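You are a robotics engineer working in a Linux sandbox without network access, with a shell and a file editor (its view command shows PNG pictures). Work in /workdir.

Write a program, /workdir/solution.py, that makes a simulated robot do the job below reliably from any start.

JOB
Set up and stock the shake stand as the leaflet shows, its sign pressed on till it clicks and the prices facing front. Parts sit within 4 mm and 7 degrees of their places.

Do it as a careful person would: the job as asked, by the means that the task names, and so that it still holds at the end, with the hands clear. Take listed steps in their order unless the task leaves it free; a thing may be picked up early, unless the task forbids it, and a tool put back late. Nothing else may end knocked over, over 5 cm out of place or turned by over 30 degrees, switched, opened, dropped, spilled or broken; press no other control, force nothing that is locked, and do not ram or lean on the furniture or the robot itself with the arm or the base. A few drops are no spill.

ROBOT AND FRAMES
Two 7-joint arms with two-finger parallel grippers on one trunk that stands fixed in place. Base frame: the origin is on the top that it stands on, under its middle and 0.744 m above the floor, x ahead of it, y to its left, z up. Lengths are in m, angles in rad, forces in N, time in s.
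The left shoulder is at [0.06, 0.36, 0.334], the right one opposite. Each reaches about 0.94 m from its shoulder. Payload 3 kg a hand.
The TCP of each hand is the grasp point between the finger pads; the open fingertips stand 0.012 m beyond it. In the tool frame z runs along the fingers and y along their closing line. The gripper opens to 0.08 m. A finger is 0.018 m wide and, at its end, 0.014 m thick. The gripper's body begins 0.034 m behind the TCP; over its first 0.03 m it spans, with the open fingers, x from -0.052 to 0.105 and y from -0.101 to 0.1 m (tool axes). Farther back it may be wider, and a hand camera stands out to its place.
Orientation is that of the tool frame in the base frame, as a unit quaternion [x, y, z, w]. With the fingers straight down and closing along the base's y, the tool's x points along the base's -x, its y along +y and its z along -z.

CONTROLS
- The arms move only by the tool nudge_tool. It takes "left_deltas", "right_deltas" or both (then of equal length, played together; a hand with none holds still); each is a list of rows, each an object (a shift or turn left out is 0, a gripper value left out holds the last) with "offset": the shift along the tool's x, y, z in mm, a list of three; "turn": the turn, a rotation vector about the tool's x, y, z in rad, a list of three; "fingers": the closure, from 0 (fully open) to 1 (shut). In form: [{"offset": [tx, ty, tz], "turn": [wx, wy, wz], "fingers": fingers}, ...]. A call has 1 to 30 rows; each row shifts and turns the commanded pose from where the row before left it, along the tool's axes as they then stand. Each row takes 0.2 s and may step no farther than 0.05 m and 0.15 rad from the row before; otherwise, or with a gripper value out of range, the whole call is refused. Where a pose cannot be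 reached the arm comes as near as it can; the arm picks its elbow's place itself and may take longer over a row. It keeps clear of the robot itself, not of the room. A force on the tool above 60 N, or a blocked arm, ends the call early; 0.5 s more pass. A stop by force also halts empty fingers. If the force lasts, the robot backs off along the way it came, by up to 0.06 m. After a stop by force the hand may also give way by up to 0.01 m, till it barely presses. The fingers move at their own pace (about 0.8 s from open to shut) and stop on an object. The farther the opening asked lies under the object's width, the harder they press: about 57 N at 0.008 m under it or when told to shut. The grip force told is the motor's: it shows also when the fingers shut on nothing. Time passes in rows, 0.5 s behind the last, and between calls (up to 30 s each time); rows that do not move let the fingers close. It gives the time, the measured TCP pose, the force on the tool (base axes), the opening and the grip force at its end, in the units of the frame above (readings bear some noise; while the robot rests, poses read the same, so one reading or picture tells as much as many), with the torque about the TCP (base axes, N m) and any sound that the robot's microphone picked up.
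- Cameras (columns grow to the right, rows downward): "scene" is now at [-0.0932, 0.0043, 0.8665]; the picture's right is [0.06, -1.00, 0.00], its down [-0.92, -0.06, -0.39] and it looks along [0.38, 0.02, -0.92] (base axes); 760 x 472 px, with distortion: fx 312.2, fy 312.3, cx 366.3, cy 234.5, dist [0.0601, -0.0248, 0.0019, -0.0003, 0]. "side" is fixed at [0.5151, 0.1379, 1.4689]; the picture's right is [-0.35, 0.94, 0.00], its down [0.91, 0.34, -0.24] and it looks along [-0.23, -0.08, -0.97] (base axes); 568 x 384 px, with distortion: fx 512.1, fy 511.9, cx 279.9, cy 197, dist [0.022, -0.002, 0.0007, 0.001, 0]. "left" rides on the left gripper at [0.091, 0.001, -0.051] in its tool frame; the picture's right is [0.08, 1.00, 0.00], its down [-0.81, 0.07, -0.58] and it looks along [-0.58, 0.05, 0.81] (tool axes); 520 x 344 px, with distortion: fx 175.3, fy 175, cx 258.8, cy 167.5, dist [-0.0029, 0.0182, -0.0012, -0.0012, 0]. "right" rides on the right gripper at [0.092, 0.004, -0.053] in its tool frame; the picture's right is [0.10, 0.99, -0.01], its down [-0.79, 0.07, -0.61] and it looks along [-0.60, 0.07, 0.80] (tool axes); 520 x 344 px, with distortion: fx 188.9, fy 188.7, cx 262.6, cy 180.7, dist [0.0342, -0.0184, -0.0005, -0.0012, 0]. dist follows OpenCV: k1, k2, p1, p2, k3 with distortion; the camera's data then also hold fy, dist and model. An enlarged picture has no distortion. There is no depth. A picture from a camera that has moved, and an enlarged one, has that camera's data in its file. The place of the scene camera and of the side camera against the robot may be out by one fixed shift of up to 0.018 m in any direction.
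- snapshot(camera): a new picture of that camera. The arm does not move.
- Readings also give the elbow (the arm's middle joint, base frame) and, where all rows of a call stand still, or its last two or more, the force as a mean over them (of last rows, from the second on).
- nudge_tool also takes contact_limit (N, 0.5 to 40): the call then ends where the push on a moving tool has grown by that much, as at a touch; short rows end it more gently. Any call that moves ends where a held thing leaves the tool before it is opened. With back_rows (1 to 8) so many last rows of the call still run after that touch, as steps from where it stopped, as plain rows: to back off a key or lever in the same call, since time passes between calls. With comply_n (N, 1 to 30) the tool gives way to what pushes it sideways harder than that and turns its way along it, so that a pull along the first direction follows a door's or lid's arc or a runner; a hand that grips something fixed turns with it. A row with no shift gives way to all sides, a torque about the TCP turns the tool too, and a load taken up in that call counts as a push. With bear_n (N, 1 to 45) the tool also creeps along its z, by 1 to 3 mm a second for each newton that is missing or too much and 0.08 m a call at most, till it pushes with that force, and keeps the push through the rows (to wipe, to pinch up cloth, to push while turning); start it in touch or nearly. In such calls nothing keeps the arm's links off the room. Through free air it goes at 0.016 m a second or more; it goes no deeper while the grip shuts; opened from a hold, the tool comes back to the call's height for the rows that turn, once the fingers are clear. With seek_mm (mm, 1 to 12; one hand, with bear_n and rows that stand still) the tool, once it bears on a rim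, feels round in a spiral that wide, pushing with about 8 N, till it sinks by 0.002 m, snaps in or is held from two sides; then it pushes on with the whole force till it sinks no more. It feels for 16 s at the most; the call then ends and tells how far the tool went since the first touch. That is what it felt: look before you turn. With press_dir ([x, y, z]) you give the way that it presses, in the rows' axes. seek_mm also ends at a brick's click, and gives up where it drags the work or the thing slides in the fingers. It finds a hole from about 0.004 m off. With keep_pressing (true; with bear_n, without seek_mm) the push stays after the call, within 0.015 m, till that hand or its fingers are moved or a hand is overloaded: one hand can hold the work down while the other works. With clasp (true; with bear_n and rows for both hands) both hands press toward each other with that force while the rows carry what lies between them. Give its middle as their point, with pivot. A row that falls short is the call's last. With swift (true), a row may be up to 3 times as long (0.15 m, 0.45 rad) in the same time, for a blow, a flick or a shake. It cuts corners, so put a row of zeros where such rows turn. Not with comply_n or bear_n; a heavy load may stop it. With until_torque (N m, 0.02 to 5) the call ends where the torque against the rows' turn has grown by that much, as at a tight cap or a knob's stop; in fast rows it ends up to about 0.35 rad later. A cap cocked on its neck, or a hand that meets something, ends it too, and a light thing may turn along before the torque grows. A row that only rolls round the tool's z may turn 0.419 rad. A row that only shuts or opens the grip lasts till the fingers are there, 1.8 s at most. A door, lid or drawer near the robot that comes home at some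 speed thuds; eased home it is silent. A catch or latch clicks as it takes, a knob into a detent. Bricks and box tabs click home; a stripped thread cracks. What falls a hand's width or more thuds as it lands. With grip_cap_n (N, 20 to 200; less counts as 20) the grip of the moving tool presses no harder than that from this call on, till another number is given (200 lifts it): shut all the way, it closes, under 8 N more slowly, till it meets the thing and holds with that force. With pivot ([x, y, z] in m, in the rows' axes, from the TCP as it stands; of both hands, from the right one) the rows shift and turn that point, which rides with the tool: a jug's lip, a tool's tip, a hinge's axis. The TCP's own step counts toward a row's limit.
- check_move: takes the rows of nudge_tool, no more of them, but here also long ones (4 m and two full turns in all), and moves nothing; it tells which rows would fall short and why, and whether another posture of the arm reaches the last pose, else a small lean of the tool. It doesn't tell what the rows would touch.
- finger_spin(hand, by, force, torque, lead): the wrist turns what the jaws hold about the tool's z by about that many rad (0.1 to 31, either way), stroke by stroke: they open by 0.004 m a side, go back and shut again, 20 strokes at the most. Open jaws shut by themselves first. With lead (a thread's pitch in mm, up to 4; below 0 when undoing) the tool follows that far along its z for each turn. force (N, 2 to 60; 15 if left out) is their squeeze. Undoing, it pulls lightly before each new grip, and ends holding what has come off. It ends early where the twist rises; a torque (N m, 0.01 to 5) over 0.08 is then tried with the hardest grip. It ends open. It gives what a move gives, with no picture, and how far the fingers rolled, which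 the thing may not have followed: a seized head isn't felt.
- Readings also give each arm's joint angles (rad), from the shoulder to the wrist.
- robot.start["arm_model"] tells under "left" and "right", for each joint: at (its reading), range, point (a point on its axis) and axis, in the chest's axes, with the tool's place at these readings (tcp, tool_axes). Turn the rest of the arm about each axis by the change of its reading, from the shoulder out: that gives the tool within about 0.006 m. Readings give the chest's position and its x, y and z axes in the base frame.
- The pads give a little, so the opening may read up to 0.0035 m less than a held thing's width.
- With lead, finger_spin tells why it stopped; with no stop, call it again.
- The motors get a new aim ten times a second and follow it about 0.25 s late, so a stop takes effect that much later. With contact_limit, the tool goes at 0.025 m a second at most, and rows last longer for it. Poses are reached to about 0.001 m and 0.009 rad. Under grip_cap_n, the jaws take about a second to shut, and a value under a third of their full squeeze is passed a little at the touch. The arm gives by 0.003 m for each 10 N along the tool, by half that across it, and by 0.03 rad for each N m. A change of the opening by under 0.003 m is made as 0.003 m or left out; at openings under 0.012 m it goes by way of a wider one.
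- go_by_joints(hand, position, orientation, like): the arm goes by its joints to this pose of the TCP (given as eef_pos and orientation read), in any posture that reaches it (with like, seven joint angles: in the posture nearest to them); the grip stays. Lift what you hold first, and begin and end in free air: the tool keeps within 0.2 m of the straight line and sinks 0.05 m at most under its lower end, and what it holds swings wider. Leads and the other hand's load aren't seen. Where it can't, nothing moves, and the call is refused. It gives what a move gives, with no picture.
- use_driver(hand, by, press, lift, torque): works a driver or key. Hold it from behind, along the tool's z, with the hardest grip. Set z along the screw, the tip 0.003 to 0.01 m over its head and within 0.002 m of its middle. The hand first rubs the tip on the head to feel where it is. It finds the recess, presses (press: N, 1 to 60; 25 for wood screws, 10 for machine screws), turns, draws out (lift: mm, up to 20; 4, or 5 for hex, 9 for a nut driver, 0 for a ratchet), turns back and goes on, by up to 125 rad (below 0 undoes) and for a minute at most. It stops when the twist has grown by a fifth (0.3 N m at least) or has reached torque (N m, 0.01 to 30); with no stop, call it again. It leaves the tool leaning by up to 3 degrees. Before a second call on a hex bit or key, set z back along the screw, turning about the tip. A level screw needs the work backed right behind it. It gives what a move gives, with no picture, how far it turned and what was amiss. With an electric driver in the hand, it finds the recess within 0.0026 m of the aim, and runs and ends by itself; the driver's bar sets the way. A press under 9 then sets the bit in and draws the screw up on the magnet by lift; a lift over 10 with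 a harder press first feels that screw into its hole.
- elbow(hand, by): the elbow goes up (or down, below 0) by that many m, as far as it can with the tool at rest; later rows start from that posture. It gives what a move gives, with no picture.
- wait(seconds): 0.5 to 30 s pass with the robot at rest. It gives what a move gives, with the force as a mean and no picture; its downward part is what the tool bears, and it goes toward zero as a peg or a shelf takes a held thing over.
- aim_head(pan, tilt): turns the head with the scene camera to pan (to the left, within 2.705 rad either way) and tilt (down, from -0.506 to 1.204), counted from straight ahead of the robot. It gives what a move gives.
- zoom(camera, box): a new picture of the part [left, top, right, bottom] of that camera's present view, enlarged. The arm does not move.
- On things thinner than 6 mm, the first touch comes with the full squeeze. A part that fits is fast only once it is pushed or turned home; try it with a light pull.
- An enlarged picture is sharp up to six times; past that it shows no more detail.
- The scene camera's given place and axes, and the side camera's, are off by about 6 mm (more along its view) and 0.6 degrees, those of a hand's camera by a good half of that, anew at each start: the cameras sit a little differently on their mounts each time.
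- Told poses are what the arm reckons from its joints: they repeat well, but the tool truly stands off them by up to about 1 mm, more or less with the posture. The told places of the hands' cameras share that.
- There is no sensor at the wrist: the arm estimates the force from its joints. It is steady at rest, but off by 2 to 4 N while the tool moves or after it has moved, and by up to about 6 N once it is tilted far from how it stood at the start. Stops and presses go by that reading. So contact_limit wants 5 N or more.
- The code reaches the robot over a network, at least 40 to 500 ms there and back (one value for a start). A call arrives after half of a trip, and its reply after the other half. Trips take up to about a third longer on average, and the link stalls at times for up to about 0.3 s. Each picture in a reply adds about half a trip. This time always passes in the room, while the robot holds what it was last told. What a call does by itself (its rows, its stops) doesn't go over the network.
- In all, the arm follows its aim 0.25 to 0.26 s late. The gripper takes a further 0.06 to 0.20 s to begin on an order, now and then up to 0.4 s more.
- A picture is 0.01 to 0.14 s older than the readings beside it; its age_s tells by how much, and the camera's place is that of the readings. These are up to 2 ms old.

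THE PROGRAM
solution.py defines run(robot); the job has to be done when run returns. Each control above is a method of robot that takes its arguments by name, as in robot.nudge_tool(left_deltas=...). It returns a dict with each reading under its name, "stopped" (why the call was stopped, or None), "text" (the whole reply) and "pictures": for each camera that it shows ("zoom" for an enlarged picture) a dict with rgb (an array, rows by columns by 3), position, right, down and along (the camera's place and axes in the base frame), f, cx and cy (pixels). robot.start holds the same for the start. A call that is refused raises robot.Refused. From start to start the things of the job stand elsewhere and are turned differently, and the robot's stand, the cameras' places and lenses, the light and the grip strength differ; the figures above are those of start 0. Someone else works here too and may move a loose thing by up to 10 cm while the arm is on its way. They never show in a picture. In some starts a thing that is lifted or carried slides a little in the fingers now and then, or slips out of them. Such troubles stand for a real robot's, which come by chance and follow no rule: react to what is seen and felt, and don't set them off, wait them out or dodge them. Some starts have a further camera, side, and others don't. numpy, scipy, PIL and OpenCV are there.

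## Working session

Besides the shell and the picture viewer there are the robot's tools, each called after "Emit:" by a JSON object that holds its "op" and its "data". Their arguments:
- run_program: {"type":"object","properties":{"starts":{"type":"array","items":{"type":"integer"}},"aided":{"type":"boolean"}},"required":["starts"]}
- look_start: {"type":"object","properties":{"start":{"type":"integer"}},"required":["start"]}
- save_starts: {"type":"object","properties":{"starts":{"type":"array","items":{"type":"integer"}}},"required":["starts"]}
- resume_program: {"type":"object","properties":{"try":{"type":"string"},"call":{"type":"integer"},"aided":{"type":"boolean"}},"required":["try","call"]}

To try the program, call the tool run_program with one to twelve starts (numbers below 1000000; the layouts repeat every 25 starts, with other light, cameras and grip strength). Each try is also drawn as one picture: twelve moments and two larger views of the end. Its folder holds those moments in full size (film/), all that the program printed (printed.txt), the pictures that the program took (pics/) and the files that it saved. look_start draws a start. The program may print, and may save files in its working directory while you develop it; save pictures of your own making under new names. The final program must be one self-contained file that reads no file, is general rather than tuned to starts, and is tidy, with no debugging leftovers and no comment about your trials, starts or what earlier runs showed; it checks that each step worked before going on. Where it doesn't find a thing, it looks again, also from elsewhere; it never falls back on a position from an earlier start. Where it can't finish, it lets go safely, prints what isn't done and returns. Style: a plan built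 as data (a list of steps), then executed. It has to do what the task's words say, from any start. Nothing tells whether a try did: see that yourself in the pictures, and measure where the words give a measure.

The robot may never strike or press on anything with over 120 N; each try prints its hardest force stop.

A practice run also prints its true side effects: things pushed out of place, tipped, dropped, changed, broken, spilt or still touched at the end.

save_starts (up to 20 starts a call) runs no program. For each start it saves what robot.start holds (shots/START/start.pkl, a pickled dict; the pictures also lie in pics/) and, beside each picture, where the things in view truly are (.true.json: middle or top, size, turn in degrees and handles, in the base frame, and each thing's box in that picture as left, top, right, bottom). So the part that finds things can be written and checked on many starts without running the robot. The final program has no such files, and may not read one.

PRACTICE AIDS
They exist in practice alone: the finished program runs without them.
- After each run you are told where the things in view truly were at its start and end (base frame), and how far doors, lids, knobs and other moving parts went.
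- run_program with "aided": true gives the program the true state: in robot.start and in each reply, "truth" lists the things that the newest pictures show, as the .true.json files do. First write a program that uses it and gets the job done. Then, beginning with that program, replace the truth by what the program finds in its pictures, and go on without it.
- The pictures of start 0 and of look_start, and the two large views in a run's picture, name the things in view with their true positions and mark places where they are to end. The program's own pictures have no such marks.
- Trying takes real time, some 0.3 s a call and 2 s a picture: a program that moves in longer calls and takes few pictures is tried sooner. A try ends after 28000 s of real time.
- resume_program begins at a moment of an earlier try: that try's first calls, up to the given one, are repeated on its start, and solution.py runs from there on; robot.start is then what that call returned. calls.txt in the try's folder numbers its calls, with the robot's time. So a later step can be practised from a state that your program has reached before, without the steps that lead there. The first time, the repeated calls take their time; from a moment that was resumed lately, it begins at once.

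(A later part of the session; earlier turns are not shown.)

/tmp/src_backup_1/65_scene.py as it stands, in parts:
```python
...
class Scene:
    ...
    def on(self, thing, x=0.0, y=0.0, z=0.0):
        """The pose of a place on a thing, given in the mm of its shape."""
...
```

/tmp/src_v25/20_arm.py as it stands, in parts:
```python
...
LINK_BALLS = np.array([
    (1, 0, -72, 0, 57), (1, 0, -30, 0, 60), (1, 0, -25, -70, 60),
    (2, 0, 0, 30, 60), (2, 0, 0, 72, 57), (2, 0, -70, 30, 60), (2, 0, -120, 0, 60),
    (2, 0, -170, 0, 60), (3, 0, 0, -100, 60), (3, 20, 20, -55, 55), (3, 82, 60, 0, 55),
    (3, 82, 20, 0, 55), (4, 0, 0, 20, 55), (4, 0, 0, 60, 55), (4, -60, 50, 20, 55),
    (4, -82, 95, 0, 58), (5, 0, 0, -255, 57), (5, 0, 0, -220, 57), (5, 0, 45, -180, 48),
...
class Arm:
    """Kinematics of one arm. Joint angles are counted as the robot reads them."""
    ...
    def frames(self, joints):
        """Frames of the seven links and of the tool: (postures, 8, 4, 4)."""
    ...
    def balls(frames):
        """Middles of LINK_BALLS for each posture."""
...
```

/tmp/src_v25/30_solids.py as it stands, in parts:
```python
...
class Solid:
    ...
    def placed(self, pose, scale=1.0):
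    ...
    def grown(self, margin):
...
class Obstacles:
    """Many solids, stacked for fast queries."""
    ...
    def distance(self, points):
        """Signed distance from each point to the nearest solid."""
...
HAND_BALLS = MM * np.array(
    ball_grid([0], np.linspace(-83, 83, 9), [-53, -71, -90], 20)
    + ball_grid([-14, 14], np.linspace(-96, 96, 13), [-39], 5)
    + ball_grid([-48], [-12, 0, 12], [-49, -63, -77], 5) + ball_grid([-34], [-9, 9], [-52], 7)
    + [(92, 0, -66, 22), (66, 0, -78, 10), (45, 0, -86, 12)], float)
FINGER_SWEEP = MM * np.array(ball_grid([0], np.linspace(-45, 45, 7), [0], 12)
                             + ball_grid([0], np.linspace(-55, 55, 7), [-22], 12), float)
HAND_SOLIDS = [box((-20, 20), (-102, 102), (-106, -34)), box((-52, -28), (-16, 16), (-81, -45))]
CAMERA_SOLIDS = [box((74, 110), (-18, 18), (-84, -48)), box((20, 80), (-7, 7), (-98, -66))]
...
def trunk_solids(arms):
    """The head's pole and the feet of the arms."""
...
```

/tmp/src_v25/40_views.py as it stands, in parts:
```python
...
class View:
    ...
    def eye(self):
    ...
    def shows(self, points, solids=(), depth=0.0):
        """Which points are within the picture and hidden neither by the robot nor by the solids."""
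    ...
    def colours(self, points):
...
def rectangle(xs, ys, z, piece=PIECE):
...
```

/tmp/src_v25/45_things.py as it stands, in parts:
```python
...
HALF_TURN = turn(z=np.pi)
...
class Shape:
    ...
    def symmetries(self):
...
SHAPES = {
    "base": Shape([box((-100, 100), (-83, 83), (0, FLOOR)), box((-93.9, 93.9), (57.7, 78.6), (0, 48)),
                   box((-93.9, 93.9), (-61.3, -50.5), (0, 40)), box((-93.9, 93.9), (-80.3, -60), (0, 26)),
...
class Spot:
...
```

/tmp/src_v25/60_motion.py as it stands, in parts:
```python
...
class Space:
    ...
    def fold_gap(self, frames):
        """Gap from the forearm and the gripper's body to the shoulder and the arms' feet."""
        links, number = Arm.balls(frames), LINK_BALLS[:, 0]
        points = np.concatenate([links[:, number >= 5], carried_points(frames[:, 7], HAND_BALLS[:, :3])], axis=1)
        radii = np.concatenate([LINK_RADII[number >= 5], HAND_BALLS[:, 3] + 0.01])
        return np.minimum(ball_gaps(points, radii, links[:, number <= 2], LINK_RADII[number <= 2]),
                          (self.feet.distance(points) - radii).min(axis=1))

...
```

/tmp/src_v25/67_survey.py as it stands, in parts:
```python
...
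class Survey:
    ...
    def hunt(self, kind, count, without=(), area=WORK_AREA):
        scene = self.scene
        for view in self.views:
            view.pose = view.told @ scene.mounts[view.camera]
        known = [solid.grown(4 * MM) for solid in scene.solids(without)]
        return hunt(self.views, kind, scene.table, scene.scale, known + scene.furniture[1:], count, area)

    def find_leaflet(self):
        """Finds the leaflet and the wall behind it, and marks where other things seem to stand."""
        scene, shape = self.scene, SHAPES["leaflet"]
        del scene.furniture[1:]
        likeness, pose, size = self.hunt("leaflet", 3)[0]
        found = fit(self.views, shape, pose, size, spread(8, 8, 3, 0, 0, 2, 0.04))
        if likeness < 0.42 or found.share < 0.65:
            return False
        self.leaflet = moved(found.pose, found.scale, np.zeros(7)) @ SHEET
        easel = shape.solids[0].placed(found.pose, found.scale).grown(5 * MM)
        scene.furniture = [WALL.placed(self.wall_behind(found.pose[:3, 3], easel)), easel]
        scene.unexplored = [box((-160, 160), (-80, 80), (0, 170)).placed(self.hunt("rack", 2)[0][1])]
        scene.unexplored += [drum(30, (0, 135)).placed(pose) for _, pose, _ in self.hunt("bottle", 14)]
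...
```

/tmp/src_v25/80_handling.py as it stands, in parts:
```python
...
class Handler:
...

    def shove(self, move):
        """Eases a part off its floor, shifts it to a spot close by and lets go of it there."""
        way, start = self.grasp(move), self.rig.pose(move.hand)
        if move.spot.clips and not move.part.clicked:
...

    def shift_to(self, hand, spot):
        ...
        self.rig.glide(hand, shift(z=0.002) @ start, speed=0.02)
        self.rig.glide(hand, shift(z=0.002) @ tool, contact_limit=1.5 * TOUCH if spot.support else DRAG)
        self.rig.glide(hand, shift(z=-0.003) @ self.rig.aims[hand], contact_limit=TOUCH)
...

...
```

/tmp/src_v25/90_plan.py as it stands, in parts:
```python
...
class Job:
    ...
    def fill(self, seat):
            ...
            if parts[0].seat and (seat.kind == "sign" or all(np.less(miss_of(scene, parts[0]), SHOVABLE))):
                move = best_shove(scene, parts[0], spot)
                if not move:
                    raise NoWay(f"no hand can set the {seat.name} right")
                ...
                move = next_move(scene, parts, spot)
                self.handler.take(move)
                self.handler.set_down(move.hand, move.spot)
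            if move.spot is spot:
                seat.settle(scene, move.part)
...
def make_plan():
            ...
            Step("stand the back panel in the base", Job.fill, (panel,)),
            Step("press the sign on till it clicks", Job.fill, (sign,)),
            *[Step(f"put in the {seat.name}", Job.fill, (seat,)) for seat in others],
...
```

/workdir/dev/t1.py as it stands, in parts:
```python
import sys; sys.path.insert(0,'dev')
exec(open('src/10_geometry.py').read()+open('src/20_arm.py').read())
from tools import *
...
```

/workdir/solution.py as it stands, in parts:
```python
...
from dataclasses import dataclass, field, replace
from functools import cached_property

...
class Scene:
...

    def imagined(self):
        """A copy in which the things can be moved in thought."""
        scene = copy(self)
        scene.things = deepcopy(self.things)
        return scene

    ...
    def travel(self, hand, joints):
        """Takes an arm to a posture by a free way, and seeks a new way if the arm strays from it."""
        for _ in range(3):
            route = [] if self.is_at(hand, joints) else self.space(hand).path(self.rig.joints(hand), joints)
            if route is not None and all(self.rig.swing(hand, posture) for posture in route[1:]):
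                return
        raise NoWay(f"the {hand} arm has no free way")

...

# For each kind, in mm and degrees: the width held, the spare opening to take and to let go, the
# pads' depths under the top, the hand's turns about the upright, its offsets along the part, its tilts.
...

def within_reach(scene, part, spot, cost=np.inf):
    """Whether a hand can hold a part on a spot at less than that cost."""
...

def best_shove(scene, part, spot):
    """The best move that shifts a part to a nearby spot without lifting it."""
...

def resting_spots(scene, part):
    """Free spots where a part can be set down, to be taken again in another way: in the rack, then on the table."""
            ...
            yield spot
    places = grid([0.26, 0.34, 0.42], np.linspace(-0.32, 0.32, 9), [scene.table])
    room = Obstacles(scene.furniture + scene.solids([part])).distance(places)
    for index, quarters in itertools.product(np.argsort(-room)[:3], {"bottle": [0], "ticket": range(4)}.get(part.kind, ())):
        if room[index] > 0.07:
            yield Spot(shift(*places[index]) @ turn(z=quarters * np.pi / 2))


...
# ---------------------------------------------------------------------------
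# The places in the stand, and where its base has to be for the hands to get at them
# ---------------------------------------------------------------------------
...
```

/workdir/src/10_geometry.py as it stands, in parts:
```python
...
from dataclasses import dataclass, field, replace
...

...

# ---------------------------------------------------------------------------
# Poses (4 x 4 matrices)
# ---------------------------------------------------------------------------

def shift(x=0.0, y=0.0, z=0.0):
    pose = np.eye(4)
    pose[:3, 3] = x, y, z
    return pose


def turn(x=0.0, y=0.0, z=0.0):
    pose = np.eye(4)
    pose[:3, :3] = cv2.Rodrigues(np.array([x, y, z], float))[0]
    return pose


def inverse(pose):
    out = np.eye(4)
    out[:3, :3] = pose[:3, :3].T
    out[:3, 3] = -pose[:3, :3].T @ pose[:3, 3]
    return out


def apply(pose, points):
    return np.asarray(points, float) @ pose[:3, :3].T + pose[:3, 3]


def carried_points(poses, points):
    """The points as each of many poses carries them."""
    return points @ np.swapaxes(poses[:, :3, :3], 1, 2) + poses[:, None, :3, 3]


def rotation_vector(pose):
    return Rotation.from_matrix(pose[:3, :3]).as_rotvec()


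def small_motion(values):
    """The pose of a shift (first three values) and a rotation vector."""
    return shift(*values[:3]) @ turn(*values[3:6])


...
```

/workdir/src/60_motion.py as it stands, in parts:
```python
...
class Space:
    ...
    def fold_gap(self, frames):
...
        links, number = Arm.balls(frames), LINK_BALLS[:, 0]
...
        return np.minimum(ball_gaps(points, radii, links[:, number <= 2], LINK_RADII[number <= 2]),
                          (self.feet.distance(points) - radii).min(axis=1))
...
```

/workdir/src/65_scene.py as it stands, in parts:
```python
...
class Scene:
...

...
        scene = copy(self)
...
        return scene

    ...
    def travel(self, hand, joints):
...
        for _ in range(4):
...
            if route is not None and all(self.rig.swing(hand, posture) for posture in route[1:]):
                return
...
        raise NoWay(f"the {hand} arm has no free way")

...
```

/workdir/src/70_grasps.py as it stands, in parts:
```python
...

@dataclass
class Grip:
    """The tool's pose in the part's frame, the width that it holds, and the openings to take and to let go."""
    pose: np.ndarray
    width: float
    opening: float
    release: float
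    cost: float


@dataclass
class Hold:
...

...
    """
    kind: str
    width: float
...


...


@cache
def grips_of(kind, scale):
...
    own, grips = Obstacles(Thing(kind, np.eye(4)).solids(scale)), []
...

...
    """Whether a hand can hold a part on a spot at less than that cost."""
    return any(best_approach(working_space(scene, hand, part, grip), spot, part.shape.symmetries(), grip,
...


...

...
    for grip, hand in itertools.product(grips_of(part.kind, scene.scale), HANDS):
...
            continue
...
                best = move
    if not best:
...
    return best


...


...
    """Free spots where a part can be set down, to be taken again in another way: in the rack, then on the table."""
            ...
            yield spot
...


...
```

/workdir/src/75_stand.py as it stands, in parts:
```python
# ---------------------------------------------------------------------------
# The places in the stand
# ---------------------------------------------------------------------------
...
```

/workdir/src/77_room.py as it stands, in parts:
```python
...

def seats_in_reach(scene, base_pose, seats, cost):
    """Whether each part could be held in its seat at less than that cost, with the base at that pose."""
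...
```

```bash
cd /workdir && cp -r src /tmp/src_v25 && cat > /tmp/e1.py <<'E'
exec(open('/workdir/dev/ed.py').read())
s=open('/workdir/src/70_grasps.py').read()
a=s.index('# For each kind, in mm');b=s.index('@dataclass\nclass Approach')
s=s[:a]+'''@dataclass
class Hold:
    """A family of grips from above, in mm and degrees.

    It has the width held, the spare opening to take and to let go, the pads' depths under the top
    and their places on it, the hand's turns about the upright and its tilts about the closing line.
    """
    kind: str
    width: float
    spare: tuple
    depths: tuple
    xs: tuple = (0,)
    ys: tuple = (0,)
    turns: tuple = (0,)
    tilts: range = range(-50, 51, 10)
    cost_of_offset: float = 0.0


HOLDS = (Hold("base", 5.2, (17, 17), (18,), (-91.3, 91.3), (0, -30, 30), (90, -90), range(-40, 41, 20)),
         Hold("base", 21, (17, 17), (18,), (0, -35, 35, -70, 70), (68.2,), (0, 180), range(-40, 41, 20)),
         Hold("panel", 3, (20, 24), (22, 13), (0, -25, 25, -60, 60), cost_of_offset=1 / 30),
         Hold("sign", 4, (20, 24), (22, 13), (0, -25, 25, -50, 50, -75, 75), cost_of_offset=1 / 30),
         Hold("divider", 3, (17, 11), (22, 13), (0, -20, 20, -40, 40), cost_of_offset=1 / 80),
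         Hold("ticket", 46, (10, 4), (13, 6), turns=(90, -90), tilts=range(-70, 71, 5)),
         Hold("bottle", 34, (22, 8), (7,)))


@cache
def grips_of(kind, scale):
    """The ways to hold a part, best first."""
    own, grips = Obstacles(Thing(kind, np.eye(4)).solids(scale)), []
    for hold in (hold for hold in HOLDS if hold.kind == kind):
        for depth, x, y, about, tilt in itertools.product(hold.depths, hold.xs, hold.ys, hold.turns, hold.tilts):
            place = (np.array([x, y, SHAPES[kind].height]) * scale - depth * UP) * MM
            pose = (shift(*place) @ turn(z=np.radians(about)) @ FINGERS_DOWN @ turn(y=np.radians(tilt))
                    @ shift(z=-0.007 if kind == "ticket" else -0.003))
            if (own.distance(apply(pose, HAND_BALLS[:, :3])) - HAND_BALLS[:, 3]).min() > HAND_GAP:
                cost = (tilt / 45) ** 2 + abs(x) * hold.cost_of_offset + (hold.depths[0] - depth) / 10
                grips.append(Grip(pose, *(hold.width * scale + np.array([0, *hold.spare])) * MM, cost))
    return sorted(grips, key=lambda grip: grip.cost)


'''+s[b:]
a=s.index('def best_shove');b=s.index('def resting_spots')
s=s[:a]+'''def best_drag(scene, part, step):
    """The best move that drags a part by a step. It is held on the line that its middle follows, so as not to turn."""
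    best, line = Move(), unit(step) @ part.pose[:3, :3]
    for grip, hand in itertools.product(grips_of(part.kind, scene.scale), HANDS):
        lever = abs(np.cross(line, grip.pose[:3, 3])[2])
        cost = grip.cost + (lever / 0.02) ** 2
        if lever > 0.027 or cost + 1.0 > best.cost:
            continue
        space = Space(scene.rig, hand, scene.room() + scene.solids([part]), (), PARKED)
        if taking := best_approach(space, Spot(part.pose), part.shape.symmetries(), grip, grip.opening):
            move = Move(cost + taking.cost, hand, part, grip, taking, Spot(shift(*step) @ part.pose))
            poses = drag_poses(move)
            move.cost += space.best_posture(poses, None, taking.joints[None])[0]
            if move.cost < best.cost and space.finger_gap(poses, grip.opening).min() > HAND_GAP:
                best = move
    if not best:
        raise NoWay(f"no hand can drag the {part.stack[0].kind}")
    return best


def drag_poses(move):
    """The tool's poses on its way down to a part, along the table with it and up again."""
    step, offsets = (move.spot.pose - move.part.pose)[:3, 3], move.taking.offsets
    tool = move.part.pose @ move.taking.turn @ move.grip.pose
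    return np.array([shift(*offset) @ tool for offset in (*offsets[::-1], *np.linspace(0, step, 7), *offsets + step)])


'''+s[b:]
open('/workdir/src/70_grasps.py','w').write(s)
edit('70_grasps.py',
('''    """Whether a hand can hold a part on a spot at less than that cost."""
    return any(best_approach(working_space(scene, hand, part, grip), spot, part.shape.symmetries(), grip,
                             grip.release).cost < cost
               for grip in grips_of(part.kind, scene.scale) for hand in HANDS)
''','''    """Whether a hand can hold a part on a spot at less than that cost."""
    return any(best_approach(working_space(scene, hand, part, grip), spot, part.shape.symmetries(), grip,
                             grip.release).cost < cost - grip.cost
               for grip in grips_of(part.kind, scene.scale) if grip.cost < cost for hand in HANDS)
'''),
('def within_reach(scene, part, spot, cost=np.inf):','def within_reach(scene, part, spot, cost):'),
('def resting_spots(scene, part):','def resting_spots(scene, part, keep_clear=()):'),
('''    places = grid([0.26, 0.34, 0.42], np.linspace(-0.32, 0.32, 9), [scene.table])
    room = Obstacles(scene.furniture + scene.solids([part])).distance(places)
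    for index, quarters in itertools.product(np.argsort(-room)[:3], {"bottle": [0], "ticket": range(4)}.get(part.kind, ())):
        if room[index] > 0.07:
            yield Spot(shift(*places[index]) @ turn(z=quarters * np.pi / 2))
''','''    places = grid(np.linspace(0.22, 0.46, 7), np.linspace(-0.34, 0.34, 18), [scene.table])
    room = np.minimum(Obstacles([*scene.furniture, *scene.solids([part]), *keep_clear]).distance(places),
                      scene.rig.trunk.distance(places) - 0.05)
    while part.kind in ("bottle", "ticket") and room.max() > 0.065:
        place = places[np.argmax(room)]
        room[np.linalg.norm(places - place, axis=1) < 0.15] = 0
        for quarters in range(4 if part.kind == "ticket" else 1):
            yield Spot(shift(*place) @ turn(z=quarters * np.pi / 2))
'''))

s=open('/workdir/src/75_stand.py').read()
a=s.index('def seats_in_reach')
s=s[:a].rstrip()+'\n'
s=s.replace("# The places in the stand, and where its base has to be for the hands to get at them","# The places in the stand")
open('/workdir/src/75_stand.py','w').write(s)
open('/workdir/src/77_room.py','w').write('''

# ---------------------------------------------------------------------------
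# Making room, where the base stands too close to the robot or to the furniture
# ---------------------------------------------------------------------------

BEARABLE = 3.2
EASY = 2.4


def seats_in_reach(scene, base_pose, seats, cost):
    """Whether each part could be held in its seat at less than that cost, with the base at that pose."""
    scene = scene.imagined()
    scene.the("base").pose = base_pose
    for seat in seats:
        seat.settle(scene, seat.parts(scene)[0])
    for seat in reversed(seats):
        (part,) = seat.parts(scene)
        if not within_reach(scene, part, seat.spot(scene), cost):
            return False
        scene.things.remove(part)
    return True


def can_build(scene, base_pose, seats):
    """Whether the parts could be brought to their seats, with the base at that pose. Tickets can always be handed on."""
    scene = scene.imagined()
    scene.the("base").pose = base_pose
    with suppress(NoWay):
        for seat in seats:
            if seat.kind != "ticket":
                seat.settle(scene, next_move(scene, seat.parts(scene), seat.spot(scene)).part)
        return True
    return False


class Slideway:
    """The room that a thing has to slide over the table with its load. From a tight place it may only move away."""

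    def __init__(self, scene, thing):
        load = [thing, *scene.resting_on(thing)]
        self.others = Obstacles([*scene.furniture, *scene.solids(load), *trunk_solids(scene.rig.arms.values())])
        self.points = scene.points(thing)
        self.gap = self.others.distance(self.points).min()

    def is_free(self, start, end, count=8):
        offsets = np.linspace(start, end, count)
        need = np.minimum(self.gap - 0.002 + 0.3 * np.linalg.norm(offsets, axis=1), 0.02)
        return all(self.others.distance(self.points + offsets[:, None]).min(axis=1) > need)

    def routes(self):
        """For each place within reach, the offsets that lead there in one or two straight steps."""
        steps, start = np.linspace(-0.21, 0.21, 15), np.zeros(3)
        ends = [end for end in grid(steps, steps, [0]) if np.linalg.norm(end) > 0.02 and self.is_free(end, end, 1)]
        corners = [end for end in ends if self.is_free(start, end)]
        for end in ends:
            detours = sorted((np.array([start, corner, end]) for corner in corners), key=length_of)
            yield from itertools.islice((route for route in (np.array([start, end]), *detours)
                                         if self.is_free(*route[-2:])), 1)


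def length_of(route):
    return np.linalg.norm(np.diff(route, axis=0), axis=1).sum()


def swept_room(scene, route):
    """The room that the base and the hand need for a drag along a route."""
    scene, solids = scene.imagined(without="bottle"), []
    base = scene.the("base")
    for step in np.diff(route, axis=0):
        move = best_drag(scene, base, step)
        solids += [solid.placed(pose) for pose in drag_poses(move) for solid in HAND_SOLIDS + CAMERA_SOLIDS]
        solids += [solid.placed(shift(*offset)).grown(0.02)
                   for offset in np.linspace(0, step, 7) for solid in base.solids(scene.scale)[:1]]
        base.pose = move.spot.pose
    return solids


def next_clearing(scene, solids):
    """A move that takes a bottle out of the room that the solids fill, if there is one in it."""
    bottles = [bottle for bottle in scene.every("bottle") if Obstacles(solids).distance(scene.points(bottle)).min() < 0.015]
    for bottle in bottles:
        for spot in resting_spots(scene, bottle, solids):
            if move := best_move(scene, bottle, as_it_stands(bottle), spot, 7):
                return move
    if bottles:
        raise NoWay("no hand can take the bottles out of the base's way")
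    return Move()


def route_to_better_place(scene, seats):
    """The offsets by which to drag the base to where the stand is easy to build; none, if it will do where it is."""
    base = scene.the("base")
    if seats_in_reach(scene, base.pose, seats, BEARABLE) and can_build(scene, base.pose, seats):
        return []
    bottles = np.array([(bottle.pose - base.pose)[:3, 3] for bottle in scene.every("bottle")])
    routes = sorted(Slideway(bare := scene.imagined(without="bottle"), bare.the("base")).routes(), key=lambda route: (
        length_of(route) + 0.05 * len(route) + 0.04 * np.sum(np.linalg.norm(bottles - route[-1], axis=1) < 0.17)))
    for cost, route in itertools.product((EASY, BEARABLE), routes):
        goal, cleared = shift(*route[-1]) @ base.pose, scene.imagined()
        with suppress(NoWay):
            if seats_in_reach(scene, goal, seats, cost):
                solids = swept_room(scene, route)
                while move := next_clearing(cleared, solids):
                    move.part.pose, move.part.spot = move.spot.pose, move.spot
                if can_build(cleared, goal, seats):
                    return route
    return []
''')
edit('10_geometry.py',('from functools import cached_property','from functools import cache, cached_property'))
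edit('65_scene.py',('''    def imagined(self):
        """A copy in which the things can be moved in thought."""
        scene = copy(self)
        scene.things = deepcopy(self.things)
''','''    def imagined(self, without=None):
        """A copy in which the things can be moved in thought; one kind of them may be left out."""
        scene = copy(self)
        scene.things = deepcopy([thing for thing in self.things if thing.kind != without])
'''),
('''        """Takes an arm to a posture by a free way, and seeks a new way if the arm strays from it."""
        for _ in range(3):
            route = [] if self.is_at(hand, joints) else self.space(hand).path(self.rig.joints(hand), joints)
            if route is not None and all(self.rig.swing(hand, posture) for posture in route[1:]):
                return
''','''        """Takes an arm to a posture by a free way. If it strays, a new way is sought; if it sticks, it backs out."""
        for _ in range(4):
            space, start = self.space(hand), self.rig.joints(hand)
            route = [] if self.is_at(hand, joints) else space.path(start, joints)
            if route is not None and all(self.rig.swing(hand, posture) for posture in route[1:]):
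                return
            here, back = (self.rig.pose(hand) @ shift(z=z) for z in (0, -0.04))
            if self.is_at(hand, start) and space.hand_gap(back)[0] > min(space.hand_gap(here)[0], TRAVEL_GAP):
                self.rig.glide(hand, back, contact_limit=12)
'''))
edit('60_motion.py',('''        """Gap from the forearm and the gripper's body to the shoulder and the arms' feet."""
        links, number = Arm.balls(frames), LINK_BALLS[:, 0]
        points = np.concatenate([links[:, number >= 5], carried_points(frames[:, 7], HAND_BALLS[:, :3])], axis=1)
        radii = np.concatenate([LINK_RADII[number >= 5], HAND_BALLS[:, 3] + 0.01])
''','''        """Gap from the forearm and the gripper to the shoulder and the arms' feet."""
        links, number = Arm.balls(frames), LINK_BALLS[:, 0]
        hand = np.concatenate([HAND_BALLS + [0, 0, 0, 0.01], FINGER_SWEEP])
        points = np.concatenate([links[:, number >= 5], carried_points(frames[:, 7], hand[:, :3])], axis=1)
        radii = np.concatenate([LINK_RADII[number >= 5], hand[:, 3]])
'''))
E
python /tmp/e1.py && cat > dev/t33.py <<'E'
exec(open('/workdir/dev/sim.py').read())
seats=stand_seats()
def ease(sc):
    s=sc.imagined();out=[]
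    for seat in seats: seat.settle(s,seat.parts(s)[0])
    for seat in reversed(seats):
        (part,)=seat.parts(s);best=6
        for g,h in itertools.product(grips_of(part.kind,s.scale),HANDS):
            if g.cost+.2>best or best<1.5: break
            best=min(best,g.cost+best_approach(working_space(s,h,part,g),seat.spot(s),part.shape.symmetries(),g,g.release).cost)
        out.append('%s%.1f'%(seat.kind[0],best) if best>1.5 else '.')
        s.things.remove(part)
    s=sc.imagined();s.things=[t for t in s.things if t.kind in('rack','ticket','base')];out=out[::-1]+['|']
    for part in s.every('ticket'):
        best=6
        for g,h in itertools.product(grips_of(part.kind,s.scale),HANDS):
            if g.cost+.2>best or best<1.5: break
            best=min(best,g.cost+best_approach(working_space(s,h,part,g),part.spot,part.shape.symmetries(),g,g.release).cost)
        out.append('%.1f'%best)
    return out
for k in map(int,sys.argv[1:]):
    sc=job_at(k).scene;t=time.time();print(k,P(sc.the('base').pose),*ease(sc),'%.0fs'%(time.time()-t),flush=True)
E
export OMP_NUM_THREADS=1; (python dev/t33.py 0 2 4 6 8 10 12 14 16 > /tmp/a.txt 2>&1 &  python dev/t33.py 1 3 5 7 9 11 13 15 17 > /tmp/b.txt 2>&1; wait); sort -n /tmp/a.txt /tmp/b.txt; grep -h "better_place" runs/02[2-9]*/log.txt runs/030*/log.txt | cut -d']' -f2- | sort -u | cut -c1-100
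```

```text
0 ([211.0, 8.0], 61) . . . . . . . . . . . . . | 1.4 1.5 1.1 4s
1 ([378.0, 145.0], -81) . . . . . . . . . . . t1.8 t1.5 | 0.7 1.1 1.4 10s
2 ([374.0, 146.0], -8) . . . . . . . . . . . . . | 0.7 1.2 0.0 3s
3 ([400.0, 125.0], 0) . . . . . . . . . . . . . | 0.7 1.0 0.9 3s
4 ([184.0, 41.0], -91) . . . . . . . . . . t6.0 t6.0 t6.0 | 1.2 1.8 1.5 8s
5 ([392.0, -178.0], 106) . . . . . . . . . . . . . | 0.0 0.0 0.0 2s
6 ([385.0, 128.0], 139) . . . . . . . . . . . . . | 0.3 0.9 0.6 5s
7 ([289.0, 181.0], -88) . . . . b2.1 . . b3.2 . . t1.8 t6.0 . | 0.7 1.1 1.4 14s
8 ([372.0, 88.0], 111) . . . . . . . . . . . t6.0 . | 1.2 1.4 1.1 6s
9 ([281.0, 98.0], -125) . . . . . . . . . . t6.0 t6.0 . | 0.8 0.9 0.8 6s
10 ([321.0, 131.0], 97) . . . . . . . . . . . . . | 0.8 1.3 1.3 7s
11 ([321.0, 10.0], -76) . . . . . . . . . . t1.6 t1.6 . | 2.2 3.3 1.4 11s
12 ([160.0, 120.0], -95) . . . . b6.0 . . . . . t6.0 t6.0 t6.0 | 0.7 0.8 1.2 9s
13 ([246.0, 145.0], -61) . . . . b2.5 . . . . . t6.0 t3.3 . | 0.9 0.8 1.1 8s
14 ([222.0, -1.0], 34) . . . . . . . . . . . . . | 6.0 6.0 2.2 8s
15 ([298.0, 63.0], 121) . . . . . . . . . . . . . | 0.7 0.9 0.9 3s
16 ([213.0, 109.0], -127) . . . . . . . . . . t6.0 t6.0 t6.0 | 0.6 0.6 0.6 8s
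17 ([424.0, 79.0], 88) . . . . . . . . . . . t6.0 . | 0.9 0.7 0.9 4s
 better_place -> ([160.0, 120.0, -3.0], -95) stay
 better_place -> ([184.0, 40.0, -7.0], -91) ('left', ([274.0, 40.0, -7.0], -91))
 better_place -> ([184.0, 40.0, -7.0], -91) ('right', ([274.0, -50.0, -7.0], -66))
 better_place -> ([213.0, 109.0, -7.0], -127) ('right', ([273.0, 69.0, -7.0], -102))
 better_place -> ([222.0, -1.0, -6.0], 34) stay
 better_place -> ([231.0, 89.0, -7.0], -127) ('right', ([271.0, 69.0, -7.0], -102))
 better_place -> ([242.0, 78.0, -7.0], 56) stay
 better_place -> ([246.0, 145.0, -1.0], -61) ('left', ([246.0, 145.0, -1.0], -49))
 better_place -> ([251.0, 151.0, -1.0], -53) stay
 better_place -> ([273.0, 40.0, -7.0], -91) stay
 better_place -> ([280.0, 98.0, -9.0], -125) ('right', ([300.0, 78.0, -9.0], -113))
 better_place -> ([289.0, 181.0, -4.0], -88) ('right', ([329.0, 201.0, -4.0], -48))
 better_place -> ([290.0, 181.0, -4.0], -88) ('right', ([350.0, 181.0, -4.0], -48))
 better_place -> ([295.0, 79.0, -9.0], -114) stay
 better_place -> ([298.0, 63.0, -6.0], 121) stay
 better_place -> ([321.0, 10.0, -2.0], -76) stay
 better_place -> ([321.0, 131.0, -5.0], 98) stay
 better_place -> ([328.0, 165.0, -4.0], -61) stay
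 better_place -> ([372.0, 88.0, -5.0], 111) stay
 better_place -> ([374.0, 145.0, -10.0], -8) stay
 better_place -> ([374.0, 145.0, -11.0], -8) stay
 better_place -> ([374.0, 146.0, -10.0], -8) stay
 better_place -> ([375.0, 144.0, -10.0], -8) stay
 better_place -> ([412.0, 106.0, -10.0], 87) ('left', ([392.0, 86.0, -10.0], 99))
 better_place -> ([422.0, 104.0, -10.0], 91) ('left', ([382.0, 104.0, -10.0], 103))
 better_place -> ([424.0, 79.0, -10.0], 88) ('left', ([384.0, 99.0, -10.0], 113))
```

```bash
cd /workdir && cat > /tmp/e2.py <<'E'
exec(open('/workdir/dev/ed.py').read())
edit('80_handling.py',
('''    def shove(self, move):
        """Eases a part off its floor, shifts it to a spot close by and lets go of it there."""
''','''    def bring(self, move):
        self.take(move)
        self.set_down(move.hand, move.spot)

    def drag(self, move):
        """Drags a part along the table, together with whatever it stands in."""
        scene, rig, hand, part = self.scene, self.rig, move.hand, move.part
        spot, lowest = part.spot, part.stack[0]
        way, start = self.grasp(move), rig.pose(hand)
        del scene.held[hand]
        part.spot = spot
        rig.glide(hand, shift(*(move.spot.pose - part.pose)[:2, 3]) @ start, contact_limit=DRAG)
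        change = shift(*(rig.pose(hand) - start)[:2, 3])
        scene.correct(lowest, change @ lowest.pose)
        rig.set_opening(hand, move.grip.release)
        self.draw_back(hand, [change @ pose for pose in way])

    def shove(self, move):
        """Eases a seated part off its floor, sets it right and lets go of it."""
'''),
('contact_limit=1.5 * TOUCH if spot.support else DRAG','contact_limit=1.5 * TOUCH'))
edit('90_plan.py',
('''        for _ in range(3):
            if not (move := better_place(self.scene, seats)):
                return
            self.handler.shove(move)
            self.survey.seek("the base", self.survey.find_support, move.part)
''','''        """If the hands cannot get at all the seats, drags the base to where they can; bottles in its way go first."""
        scene, route = self.scene, route_to_better_place(self.scene, seats)
        room = swept_room(scene, route)
        while move := next_clearing(scene, room):
            self.handler.bring(move)
        for offset in scene.the("base").pose[:3, 3] + route[1:]:
            self.drag(scene.the("base"), offset - scene.the("base").pose[:3, 3])

    def free_tickets(self):
        """If the tickets stand too close to the robot to be taken, drags the rack a little away by the sign."""
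        scene, emptied = self.scene, self.scene.imagined("sign", "divider")
        if not all(within_reach(emptied, ticket, ticket.spot, 4.5) for ticket in emptied.every("ticket")):
            step = RACK_STEP * scene.the("rack").pose[:3, 1]
            if Slideway(scene, scene.the("rack")).is_free(0 * step, step) and not scene.the("rack").tried:
                self.drag(scene.the("sign"), step)

    def drag(self, part, step):
        lowest = part.stack[0]
        goal = shift(*step) @ lowest.pose
        self.handler.drag(best_drag(self.scene, part, step))
        if not self.survey.locate(lowest, lowest.pose):
            raise Missing(f"the {lowest.kind} is not where it was dragged to")
        if gap_between(lowest.pose, goal)[0] > 0.015:
            raise Trouble(f"the {lowest.kind} did not come along")
'''),
('''                move = best_shove(scene, parts[0], spot)
''','''                move = best_move(scene, parts[0], as_it_stands(parts[0]), spot)
'''),
('''                self.handler.take(move)
                self.handler.set_down(move.hand, move.spot)
''','''                self.handler.bring(move)
'''),
('''            Step("press the sign on''','''            Step("see that the hands can get at the tickets", Job.free_tickets),
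            Step("press the sign on'''))
edit('65_scene.py',('''    def imagined(self, without=None):
        """A copy in which the things can be moved in thought; one kind of them may be left out."""
''','''    def imagined(self, *without):
        """A copy in which the things can be moved in thought; some kinds of them may be left out."""
'''),('thing.kind != without','thing.kind not in without'))
s=open('/workdir/src/77_room.py').read()
s=s.replace('imagined(without="bottle")','imagined("bottle")').replace('        return []\n','        return np.zeros((1, 3))\n').replace('    return []\n','    return np.zeros((1, 3))\n')
open('/workdir/src/77_room.py','w').write(s)
edit('67_survey.py',('''        scene = self.scene
        load = [support, *scene.resting_on(support)]
        shape, hiding = assembly(load, scene.scale), scene.solids(load)
        poses, area = [support.pose], support.pose[:2, 3:] + [-0.15, 0.15]
        if support.pose is UNSEEN:
            poses, area = [], WORK_AREA
        for pose in poses + [pose for _, pose, _ in self.hunt(support.kind, 2, load, area)]:
            points = apply(pose, np.concatenate([shape.edges[:, 0], apply(HALF_TURN, shape.edges[:, 0])]))
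            view = scene.look_at(points, directions(range(0, 360, 60), [75]), 0.35, hiding, 0.03)
            best = max((self.fit_support(view, shape, pose @ own_turn, hiding) for own_turn in (np.eye(4), HALF_TURN)),
                       key=lambda found: found.share)
            if best.share > 0.66 and best.firmness > 0.55:
                scene.correct(support, shift(*best.pose[:2, 3], scene.table) @ turn(z=yaw_of(best.pose)))
                for panel in set(load) & set(scene.every("panel")):
                    scene.measure(panel, [view], PLAY["panel"])
                return True
        return False
''','''        seen, load = support.pose is not UNSEEN, [support, *self.scene.resting_on(support)]
        area = support.pose[:2, 3:] + [-0.15, 0.15] if seen else WORK_AREA
        return ((seen and self.locate(support, support.pose))
                or any(self.locate(support, pose) for _, pose, _ in self.hunt(support.kind, 2, load, area)))

    def locate(self, support, pose):
        """Looks whether a support stands close to a pose, either way round, and measures it there."""
        scene = self.scene
        load = [support, *scene.resting_on(support)]
        shape, hiding = assembly(load, scene.scale), scene.solids(load)
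        points = apply(pose, np.concatenate([shape.edges[:, 0], apply(HALF_TURN, shape.edges[:, 0])]))
        view = scene.look_at(points, directions(range(0, 360, 60), [75]), 0.35, hiding, 0.03)
        fits = [self.fit_support(view, shape, start, hiding) for start in (pose, pose @ HALF_TURN)]
        fits += [self.fit_support(view, shape, found.pose @ HALF_TURN, hiding) for found in fits]
        best = max(fits, key=lambda found: found.share)
        if best.share < 0.68 or best.firmness < 0.55:
            return False
        scene.correct(support, shift(*best.pose[:2, 3], scene.table) @ turn(z=yaw_of(best.pose)))
        for panel in set(load) & set(scene.every("panel")):
            scene.measure(panel, [view], PLAY["panel"])
        return True
'''))
E
python /tmp/e2.py; cat > dev/t23.py <<'E'
exec(open('/workdir/dev/sim.py').read())
for k in map(int,sys.argv[1:]):
    t=time.time();job=job_at(k);sc=job.scene;im0=plan_view(sc,k=450);b=sc.the('base');p0=P(b.pose);r=route_to_better_place(sc,stand_seats());z=swept_room(sc,r);out=[]
    while m:=next_clearing(sc,z): out.append((P(m.part.pose)[0],P(m.spot.pose)[0]));m.part.pose,m.part.spot=m.spot.pose,m.spot
    for st in np.diff(r,axis=0):
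        m=best_drag(sc,b,st);out.append((m.hand,rnd(m.grip.pose[:2,3]/MM,0),round(m.cost,1)));b.pose=m.spot.pose
    print(k,p0,'->',rnd(r[1:,:2]/MM,0),out,'%.0fs'%(time.time()-t),flush=True)
    M=Image.new('RGB',(2*im0.size[0],im0.size[1]));M.paste(im0,(0,0));M.paste(plan_view(sc,z[::3],k=450),(im0.size[0],0));M.save('/tmp/room%d.png'%k)
    print('   ',*dry(job),flush=True)
E
export OMP_NUM_THREADS=1; (timeout 560 python dev/t23.py 12 4 8 13 > /tmp/a.txt 2>&1 &  timeout 560 python dev/t23.py 16 7 9 17 > /tmp/b.txt 2>&1; wait); cat /tmp/a.txt /tmp/b.txt
```

```text
12 ([160.0, 120.0], -95) -> [] [] 29s
    p:R0.5 s:R0.5 d:R1.9 d:L2.6 b:XXX b:R1.4 b:L1.3 b:R1.7 b:R0.6 b:L2.4 t:XXX t:XXX t:XXX
4 ([184.0, 41.0], -91) -> [[120.0, 0.0]] [([381.0, 52.0], [460.0, 300.0]), ('left', [-0.0, 69.0], np.float64(0.1))] 90s
    p:L2.7 s:L2.3 d:R0.5 d:L1.2 b:R0.7 b:L0.9 b:L0.8 b:L0.9 b:L0.5 b:L0.3 t:L4.8 t:L4.4 t:R3.4
8 ([372.0, 88.0], 111) -> [[-30.0, -30.0]] [([198.0, 155.0], [420.0, -340.0]), ('left', [-34.0, 65.0], np.float64(0.2))] 65s
    p:R1.3 s:L2.0 d:R0.5 d:L1.1 b:R0.9 b:L0.7 b:R0.7 b:L0.7 b:L0.4 b:L0.3 t:L2.9 t:L2.8L2.0 t:L2.2
13 ([246.0, 145.0], -61) -> [[30.0, 0.0]] [([429.0, 86.0], [380.0, -340.0]), ('left', [37.0, 73.0], np.float64(0.5))] 80s
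16 ([213.0, 109.0], -127) -> [[120.0, -60.0]] [([283.0, -94.0], [220.0, -180.0]), ([514.0, 69.0], [260.0, -340.0]), ([437.0, 38.0], [460.0, 220.0]), ('left', [-0.0, 69.0], np.float64(0.5))] 113s
    p:L0.3 s:L0.9 d:L1.0 d:L0.5 b:L0.5 b:L1.0 b:L0.9 b:L1.7 b:L0.4 b:L0.7 t:L1.8 t:L2.6 t:L2.1
7 ([289.0, 181.0], -88) -> [[120.0, 30.0]] [([162.0, 77.0], [340.0, -340.0]), ([305.0, 23.0], [220.0, -60.0]), ([446.0, 91.0], [420.0, -100.0]), ('left', [-0.0, 72.0], np.float64(0.7))] 106s
    p:L1.0 s:L0.8 d:L1.1 d:L1.6 b:R0.8 b:L1.0 b:L0.7 b:L0.8 b:L0.4 b:L0.3 t:L3.1L3.9 t:L3.4 t:L2.3
9 ([281.0, 98.0], -125) -> [[90.0, -30.0]] [([352.0, -110.0], [260.0, -300.0]), ('left', [-0.0, 66.0], np.float64(1.0))] 65s
    p:R0.9 s:L0.9 d:L0.8 d:L0.9 b:L0.8 b:L0.6 b:L0.7 b:L1.0 b:R0.7 b:L0.5 t:R2.7 t:L4.8 t:L2.2
17 ([424.0, 79.0], 88) -> [[-90.0, 0.0]] [([183.0, -30.0], [420.0, -340.0]), ('right', [-0.0, 73.0], np.float64(0.2))] 42s
    p:L1.0 s:L1.0 d:L1.3 d:R1.8 b:R0.5 b:L1.1 b:L0.6 b:L0.4 b:L0.8 b:R0.4 t:L2.1 t:L1.2 t:L1.1
```

```bash
cd /workdir && cat > dev/t34.py <<'E'
exec(open('/workdir/dev/sim.py').read())
sc=job_at(12).scene;bare=sc.imagined('bottle');w=Slideway(bare,bare.the('base'));print(w.gap)
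R=sorted(w.routes(),key=length_of);print(len(R))
for r in R: print(rnd(r[1:,:2]/MM,0),end=' ')
E
OMP_NUM_THREADS=1 python dev/t34.py
```

```text
0.006811548
11
[[0.0, 30.0]] [[30.0, 0.0]] [[30.0, -30.0]] [[30.0, 30.0]] [[30.0, -60.0]] [[30.0, -60.0], [30.0, -90.0]] [[30.0, -60.0], [30.0, -120.0]] [[30.0, -60.0], [30.0, -150.0]] [[30.0, -60.0], [30.0, -180.0]] [[30.0, -60.0], [30.0, -210.0]] [[0.0, 30.0], [60.0, -210.0]] 
```

```bash
cd /workdir && cat > /tmp/e3.py <<'E'
exec(open('/workdir/dev/ed.py').read())
s=open('/workdir/src/77_room.py').read()
a=s.index('    def routes(self)');b=s.index('def length_of')
s=s[:a]+'''    def routes(self):
        """For each place within reach, the offsets that lead there in the fewest straight steps."""
        steps, newest = np.linspace(-0.24, 0.24, 17), [np.zeros((1, 3))]
        ends = [end for end in grid(steps, steps, [0]) if np.linalg.norm(end) > 0.02 and self.is_free(end, end, 1)]
        for _ in range(3):
            longer = [sorted((np.vstack([route, end]) for route in newest), key=length_of) for end in ends]
            found = [next((route for route in routes if self.is_free(*route[-2:])), None) for routes in longer]
            ends = [end for end, route in zip(ends, found) if route is None]
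            newest = [route for route in found if route is not None]
            yield from newest


'''+s[b:]
s=s.replace("0.3 * np.linalg.norm(offsets","0.15 * np.linalg.norm(offsets")
open('/workdir/src/77_room.py','w').write(s)
edit('70_grasps.py',('''        place = places[np.argmax(room)]
''','''        place = places[np.argmax(np.minimum(room, 0.11) - 0.05 * np.linalg.norm(places - part.pose[:3, 3], axis=1))]
'''))
E
python /tmp/e3.py;export OMP_NUM_THREADS=1; (timeout 560 python dev/t23.py 12 > /tmp/a.txt 2>&1 &  timeout 560 python dev/t23.py 13 > /tmp/b.txt 2>&1; wait); cat /tmp/a.txt /tmp/b.txt
```

```text
12 ([160.0, 120.0], -95) -> [] [] 258s
    p:R0.5 s:R0.5 d:R1.9 d:L2.6 b:XXX b:R1.4 b:L1.3 b:R1.7 b:R0.6 b:L2.4 t:XXX t:XXX t:XXX
13 ([246.0, 145.0], -61) -> [[30.0, 0.0]] [([429.0, 86.0], [380.0, -300.0]), ('left', [37.0, 73.0], np.float64(0.5))] 79s
    p:L0.7 s:L1.1 d:R2.9 d:L1.1 b:R2.5 b:R0.6 b:L0.8 b:R1.4 b:R0.4 b:L0.5 t:L3.4 t:L4.5 t:L2.0
```

```bash
cd /workdir && cat > dev/t34.py <<'E'
exec(open('/workdir/dev/sim.py').read())
sc=job_at(12).scene;bare=sc.imagined('bottle');t=time.time();w=Slideway(bare,bare.the('base'));print(w.gap)
R=sorted(w.routes(),key=length_of);print(len(R),time.time()-t);seats=stand_seats();n=0
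for r in R:
    g=shift(*r[-1])@sc.the('base').pose
    ok=seats_in_reach(sc,g,seats,EASY);print(rnd(r[1:,:2]/MM,0),ok,flush=True)
    if ok:
        try:
            z=swept_room(sc,r);c=sc.imagined()
            while m:=next_clearing(c,z): print((P(m.part.pose)[0],P(m.spot.pose)[0]));m.part.pose,m.part.spot=m.spot.pose,m.spot
        except NoWay as e: print(e)
        n+=1
        if n>2: break
E
OMP_NUM_THREADS=1 python dev/t34.py
```

```text
0.006811548
44 0.250652551651001
[[0.0, 30.0]] False
[[30.0, 0.0]] False
[[30.0, -30.0]] False
[[30.0, 30.0]] False
[[30.0, -60.0]] False
[[30.0, -90.0]] False
[[30.0, -120.0]] False
[[30.0, -120.0], [60.0, -120.0]] False
[[30.0, -120.0], [30.0, -150.0]] False
[[30.0, -120.0], [60.0, -150.0]] False
[[30.0, -120.0], [90.0, -120.0]] False
[[30.0, -120.0], [30.0, -180.0]] False
[[60.0, -180.0]] False
[[30.0, -120.0], [90.0, -150.0]] False
[[30.0, -120.0], [90.0, -180.0]] False
[[30.0, -120.0], [120.0, -120.0]] False
[[30.0, -120.0], [30.0, -210.0]] False
[[60.0, -210.0]] False
[[30.0, -120.0], [120.0, -150.0]] False
[[30.0, -90.0], [90.0, -210.0]] False
[[30.0, -120.0], [120.0, -180.0]] True
([351.0, 33.0], [380.0, -340.0])
no hand can take the bottles out of the base's way
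[[30.0, -120.0], [30.0, -240.0]] False
[[30.0, -120.0], [150.0, -120.0]] True
([444.0, -17.0], [380.0, -340.0])
no hand can take the bottles out of the base's way
[[60.0, -240.0]] False
[[30.0, -120.0], [0.0, -240.0]] False
[[30.0, -120.0], [150.0, -150.0]] True
([444.0, -17.0], [380.0, -340.0])
no hand can take the bottles out of the base's way
```

```bash
cd /workdir && python - <<'E'
import glob,json
K={'stand base','punched back panel','header sign','lane divider','price ticket','shake bottle','slotted block'}
for k in range(0,25):
    seen={}
    for f in glob.glob(f'shots/{k}/**/*.true.json',recursive=True):
        d=json.load(open(f));d=d if isinstance(d,list) else d.get('things',d)
        for t in d:
            if t['name'] not in K and 'size' in t: seen[t['name']]=([round(x*1000) for x in t.get('centre',t.get('top'))],[round(x*1000) for x in t['size']])
    if seen: print(k,seen)
E
ls runs/030_start12/pics | head -12; ls runs/030_start12/film
```

```text
0 {'stand leaflet': ([515, -300, 120], [393, 180, 248])}
1 {'stand leaflet': ([599, -169, 138], [438, 201, 277])}
2 {'stand leaflet': ([649, -168, 122], [418, 192, 264])}
3 {'stand leaflet': ([628, -252, 135], [454, 208, 287]), 'calculator': ([677, 495, 1], [99, 138, 19])}
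4 {'stand leaflet': ([631, -230, 136], [454, 208, 287]), 'calculator': ([575, 530, 2], [97, 140, 19])}
5 {'stand leaflet': ([630, -555, 140], [450, 206, 284])}
6 {'stand leaflet': ([598, -243, 119], [404, 185, 255])}
7 {'yellow-collared spray head': ([205, 896, 96], [95, 34, 178])}
8 {'stand leaflet': ([629, -128, 134], [440, 202, 278])}
9 {'stand leaflet': ([609, -273, 126], [427, 196, 269])}
10 {'stand leaflet': ([656, -220, 120], [394, 181, 249])}
11 {'stand leaflet': ([670, -233, 141], [452, 207, 285])}
000_left.json
000_left.png
000_right.json
000_right.png
000_scene.json
000_scene.png
000_side.json
000_side.png
001_left.json
001_left.png
002_right.json
002_right.png
00_0s.png
01_18s.png
02_55s.png
03_75s.png
04_100s.png
05_119s.png
06_158s.png
07_219s.png
08_259s.png
09_309s.png
10_420s.png
11_459s.png
```

```bash
cd /workdir && cat > dev/t35.py <<'E'
exec(open('/workdir/dev/sim.py').read())
ims=[]
for run,k in [(26,4),(26,7),(26,8),(26,9),(28,52),(28,110),(28,111)]+[(30,k) for k in range(12,17)]:
    xs,ys=np.arange(0.8,-0.15,-0.005),np.arange(1.0,-1.1,-0.005)
    G=grid(xs,ys,[-0.005]);out=np.zeros((len(G),3));best=np.full(len(G),9.)
    for n in range(1,5):
        v=ldv(rundir(run,k),n);c=v.colours(G.reshape(len(xs),len(ys),3)).reshape(-1,3);ok=v.shows(G);d=np.linalg.norm(G-v.eye,axis=1);u=ok&(d<best);out[u]=c[u]*170/np.exp(bare_table(v));best[u]=d[u]
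    im=np.clip(out,0,255).astype(np.uint8).reshape(len(xs),len(ys),3)
    px=lambda x,y:(int((1-y)/0.005),int((0.8-x)/0.005))
    cv2.rectangle(im,px(0.46,0.34),px(0.22,-0.34),(0,0,255),1);cv2.rectangle(im,px(0.46,0.5),px(0.22,-0.5),(255,0,255),1);cv2.putText(im,str(k),(3,14),0,0.5,(0,255,255))
    ims.append(im)
Image.fromarray(np.vstack([np.hstack(ims[i:i+3]) for i in range(0,12,3)])).save('/tmp/top.png')
E
OMP_NUM_THREADS=1 python dev/t35.py
```

```text
(no output)
```

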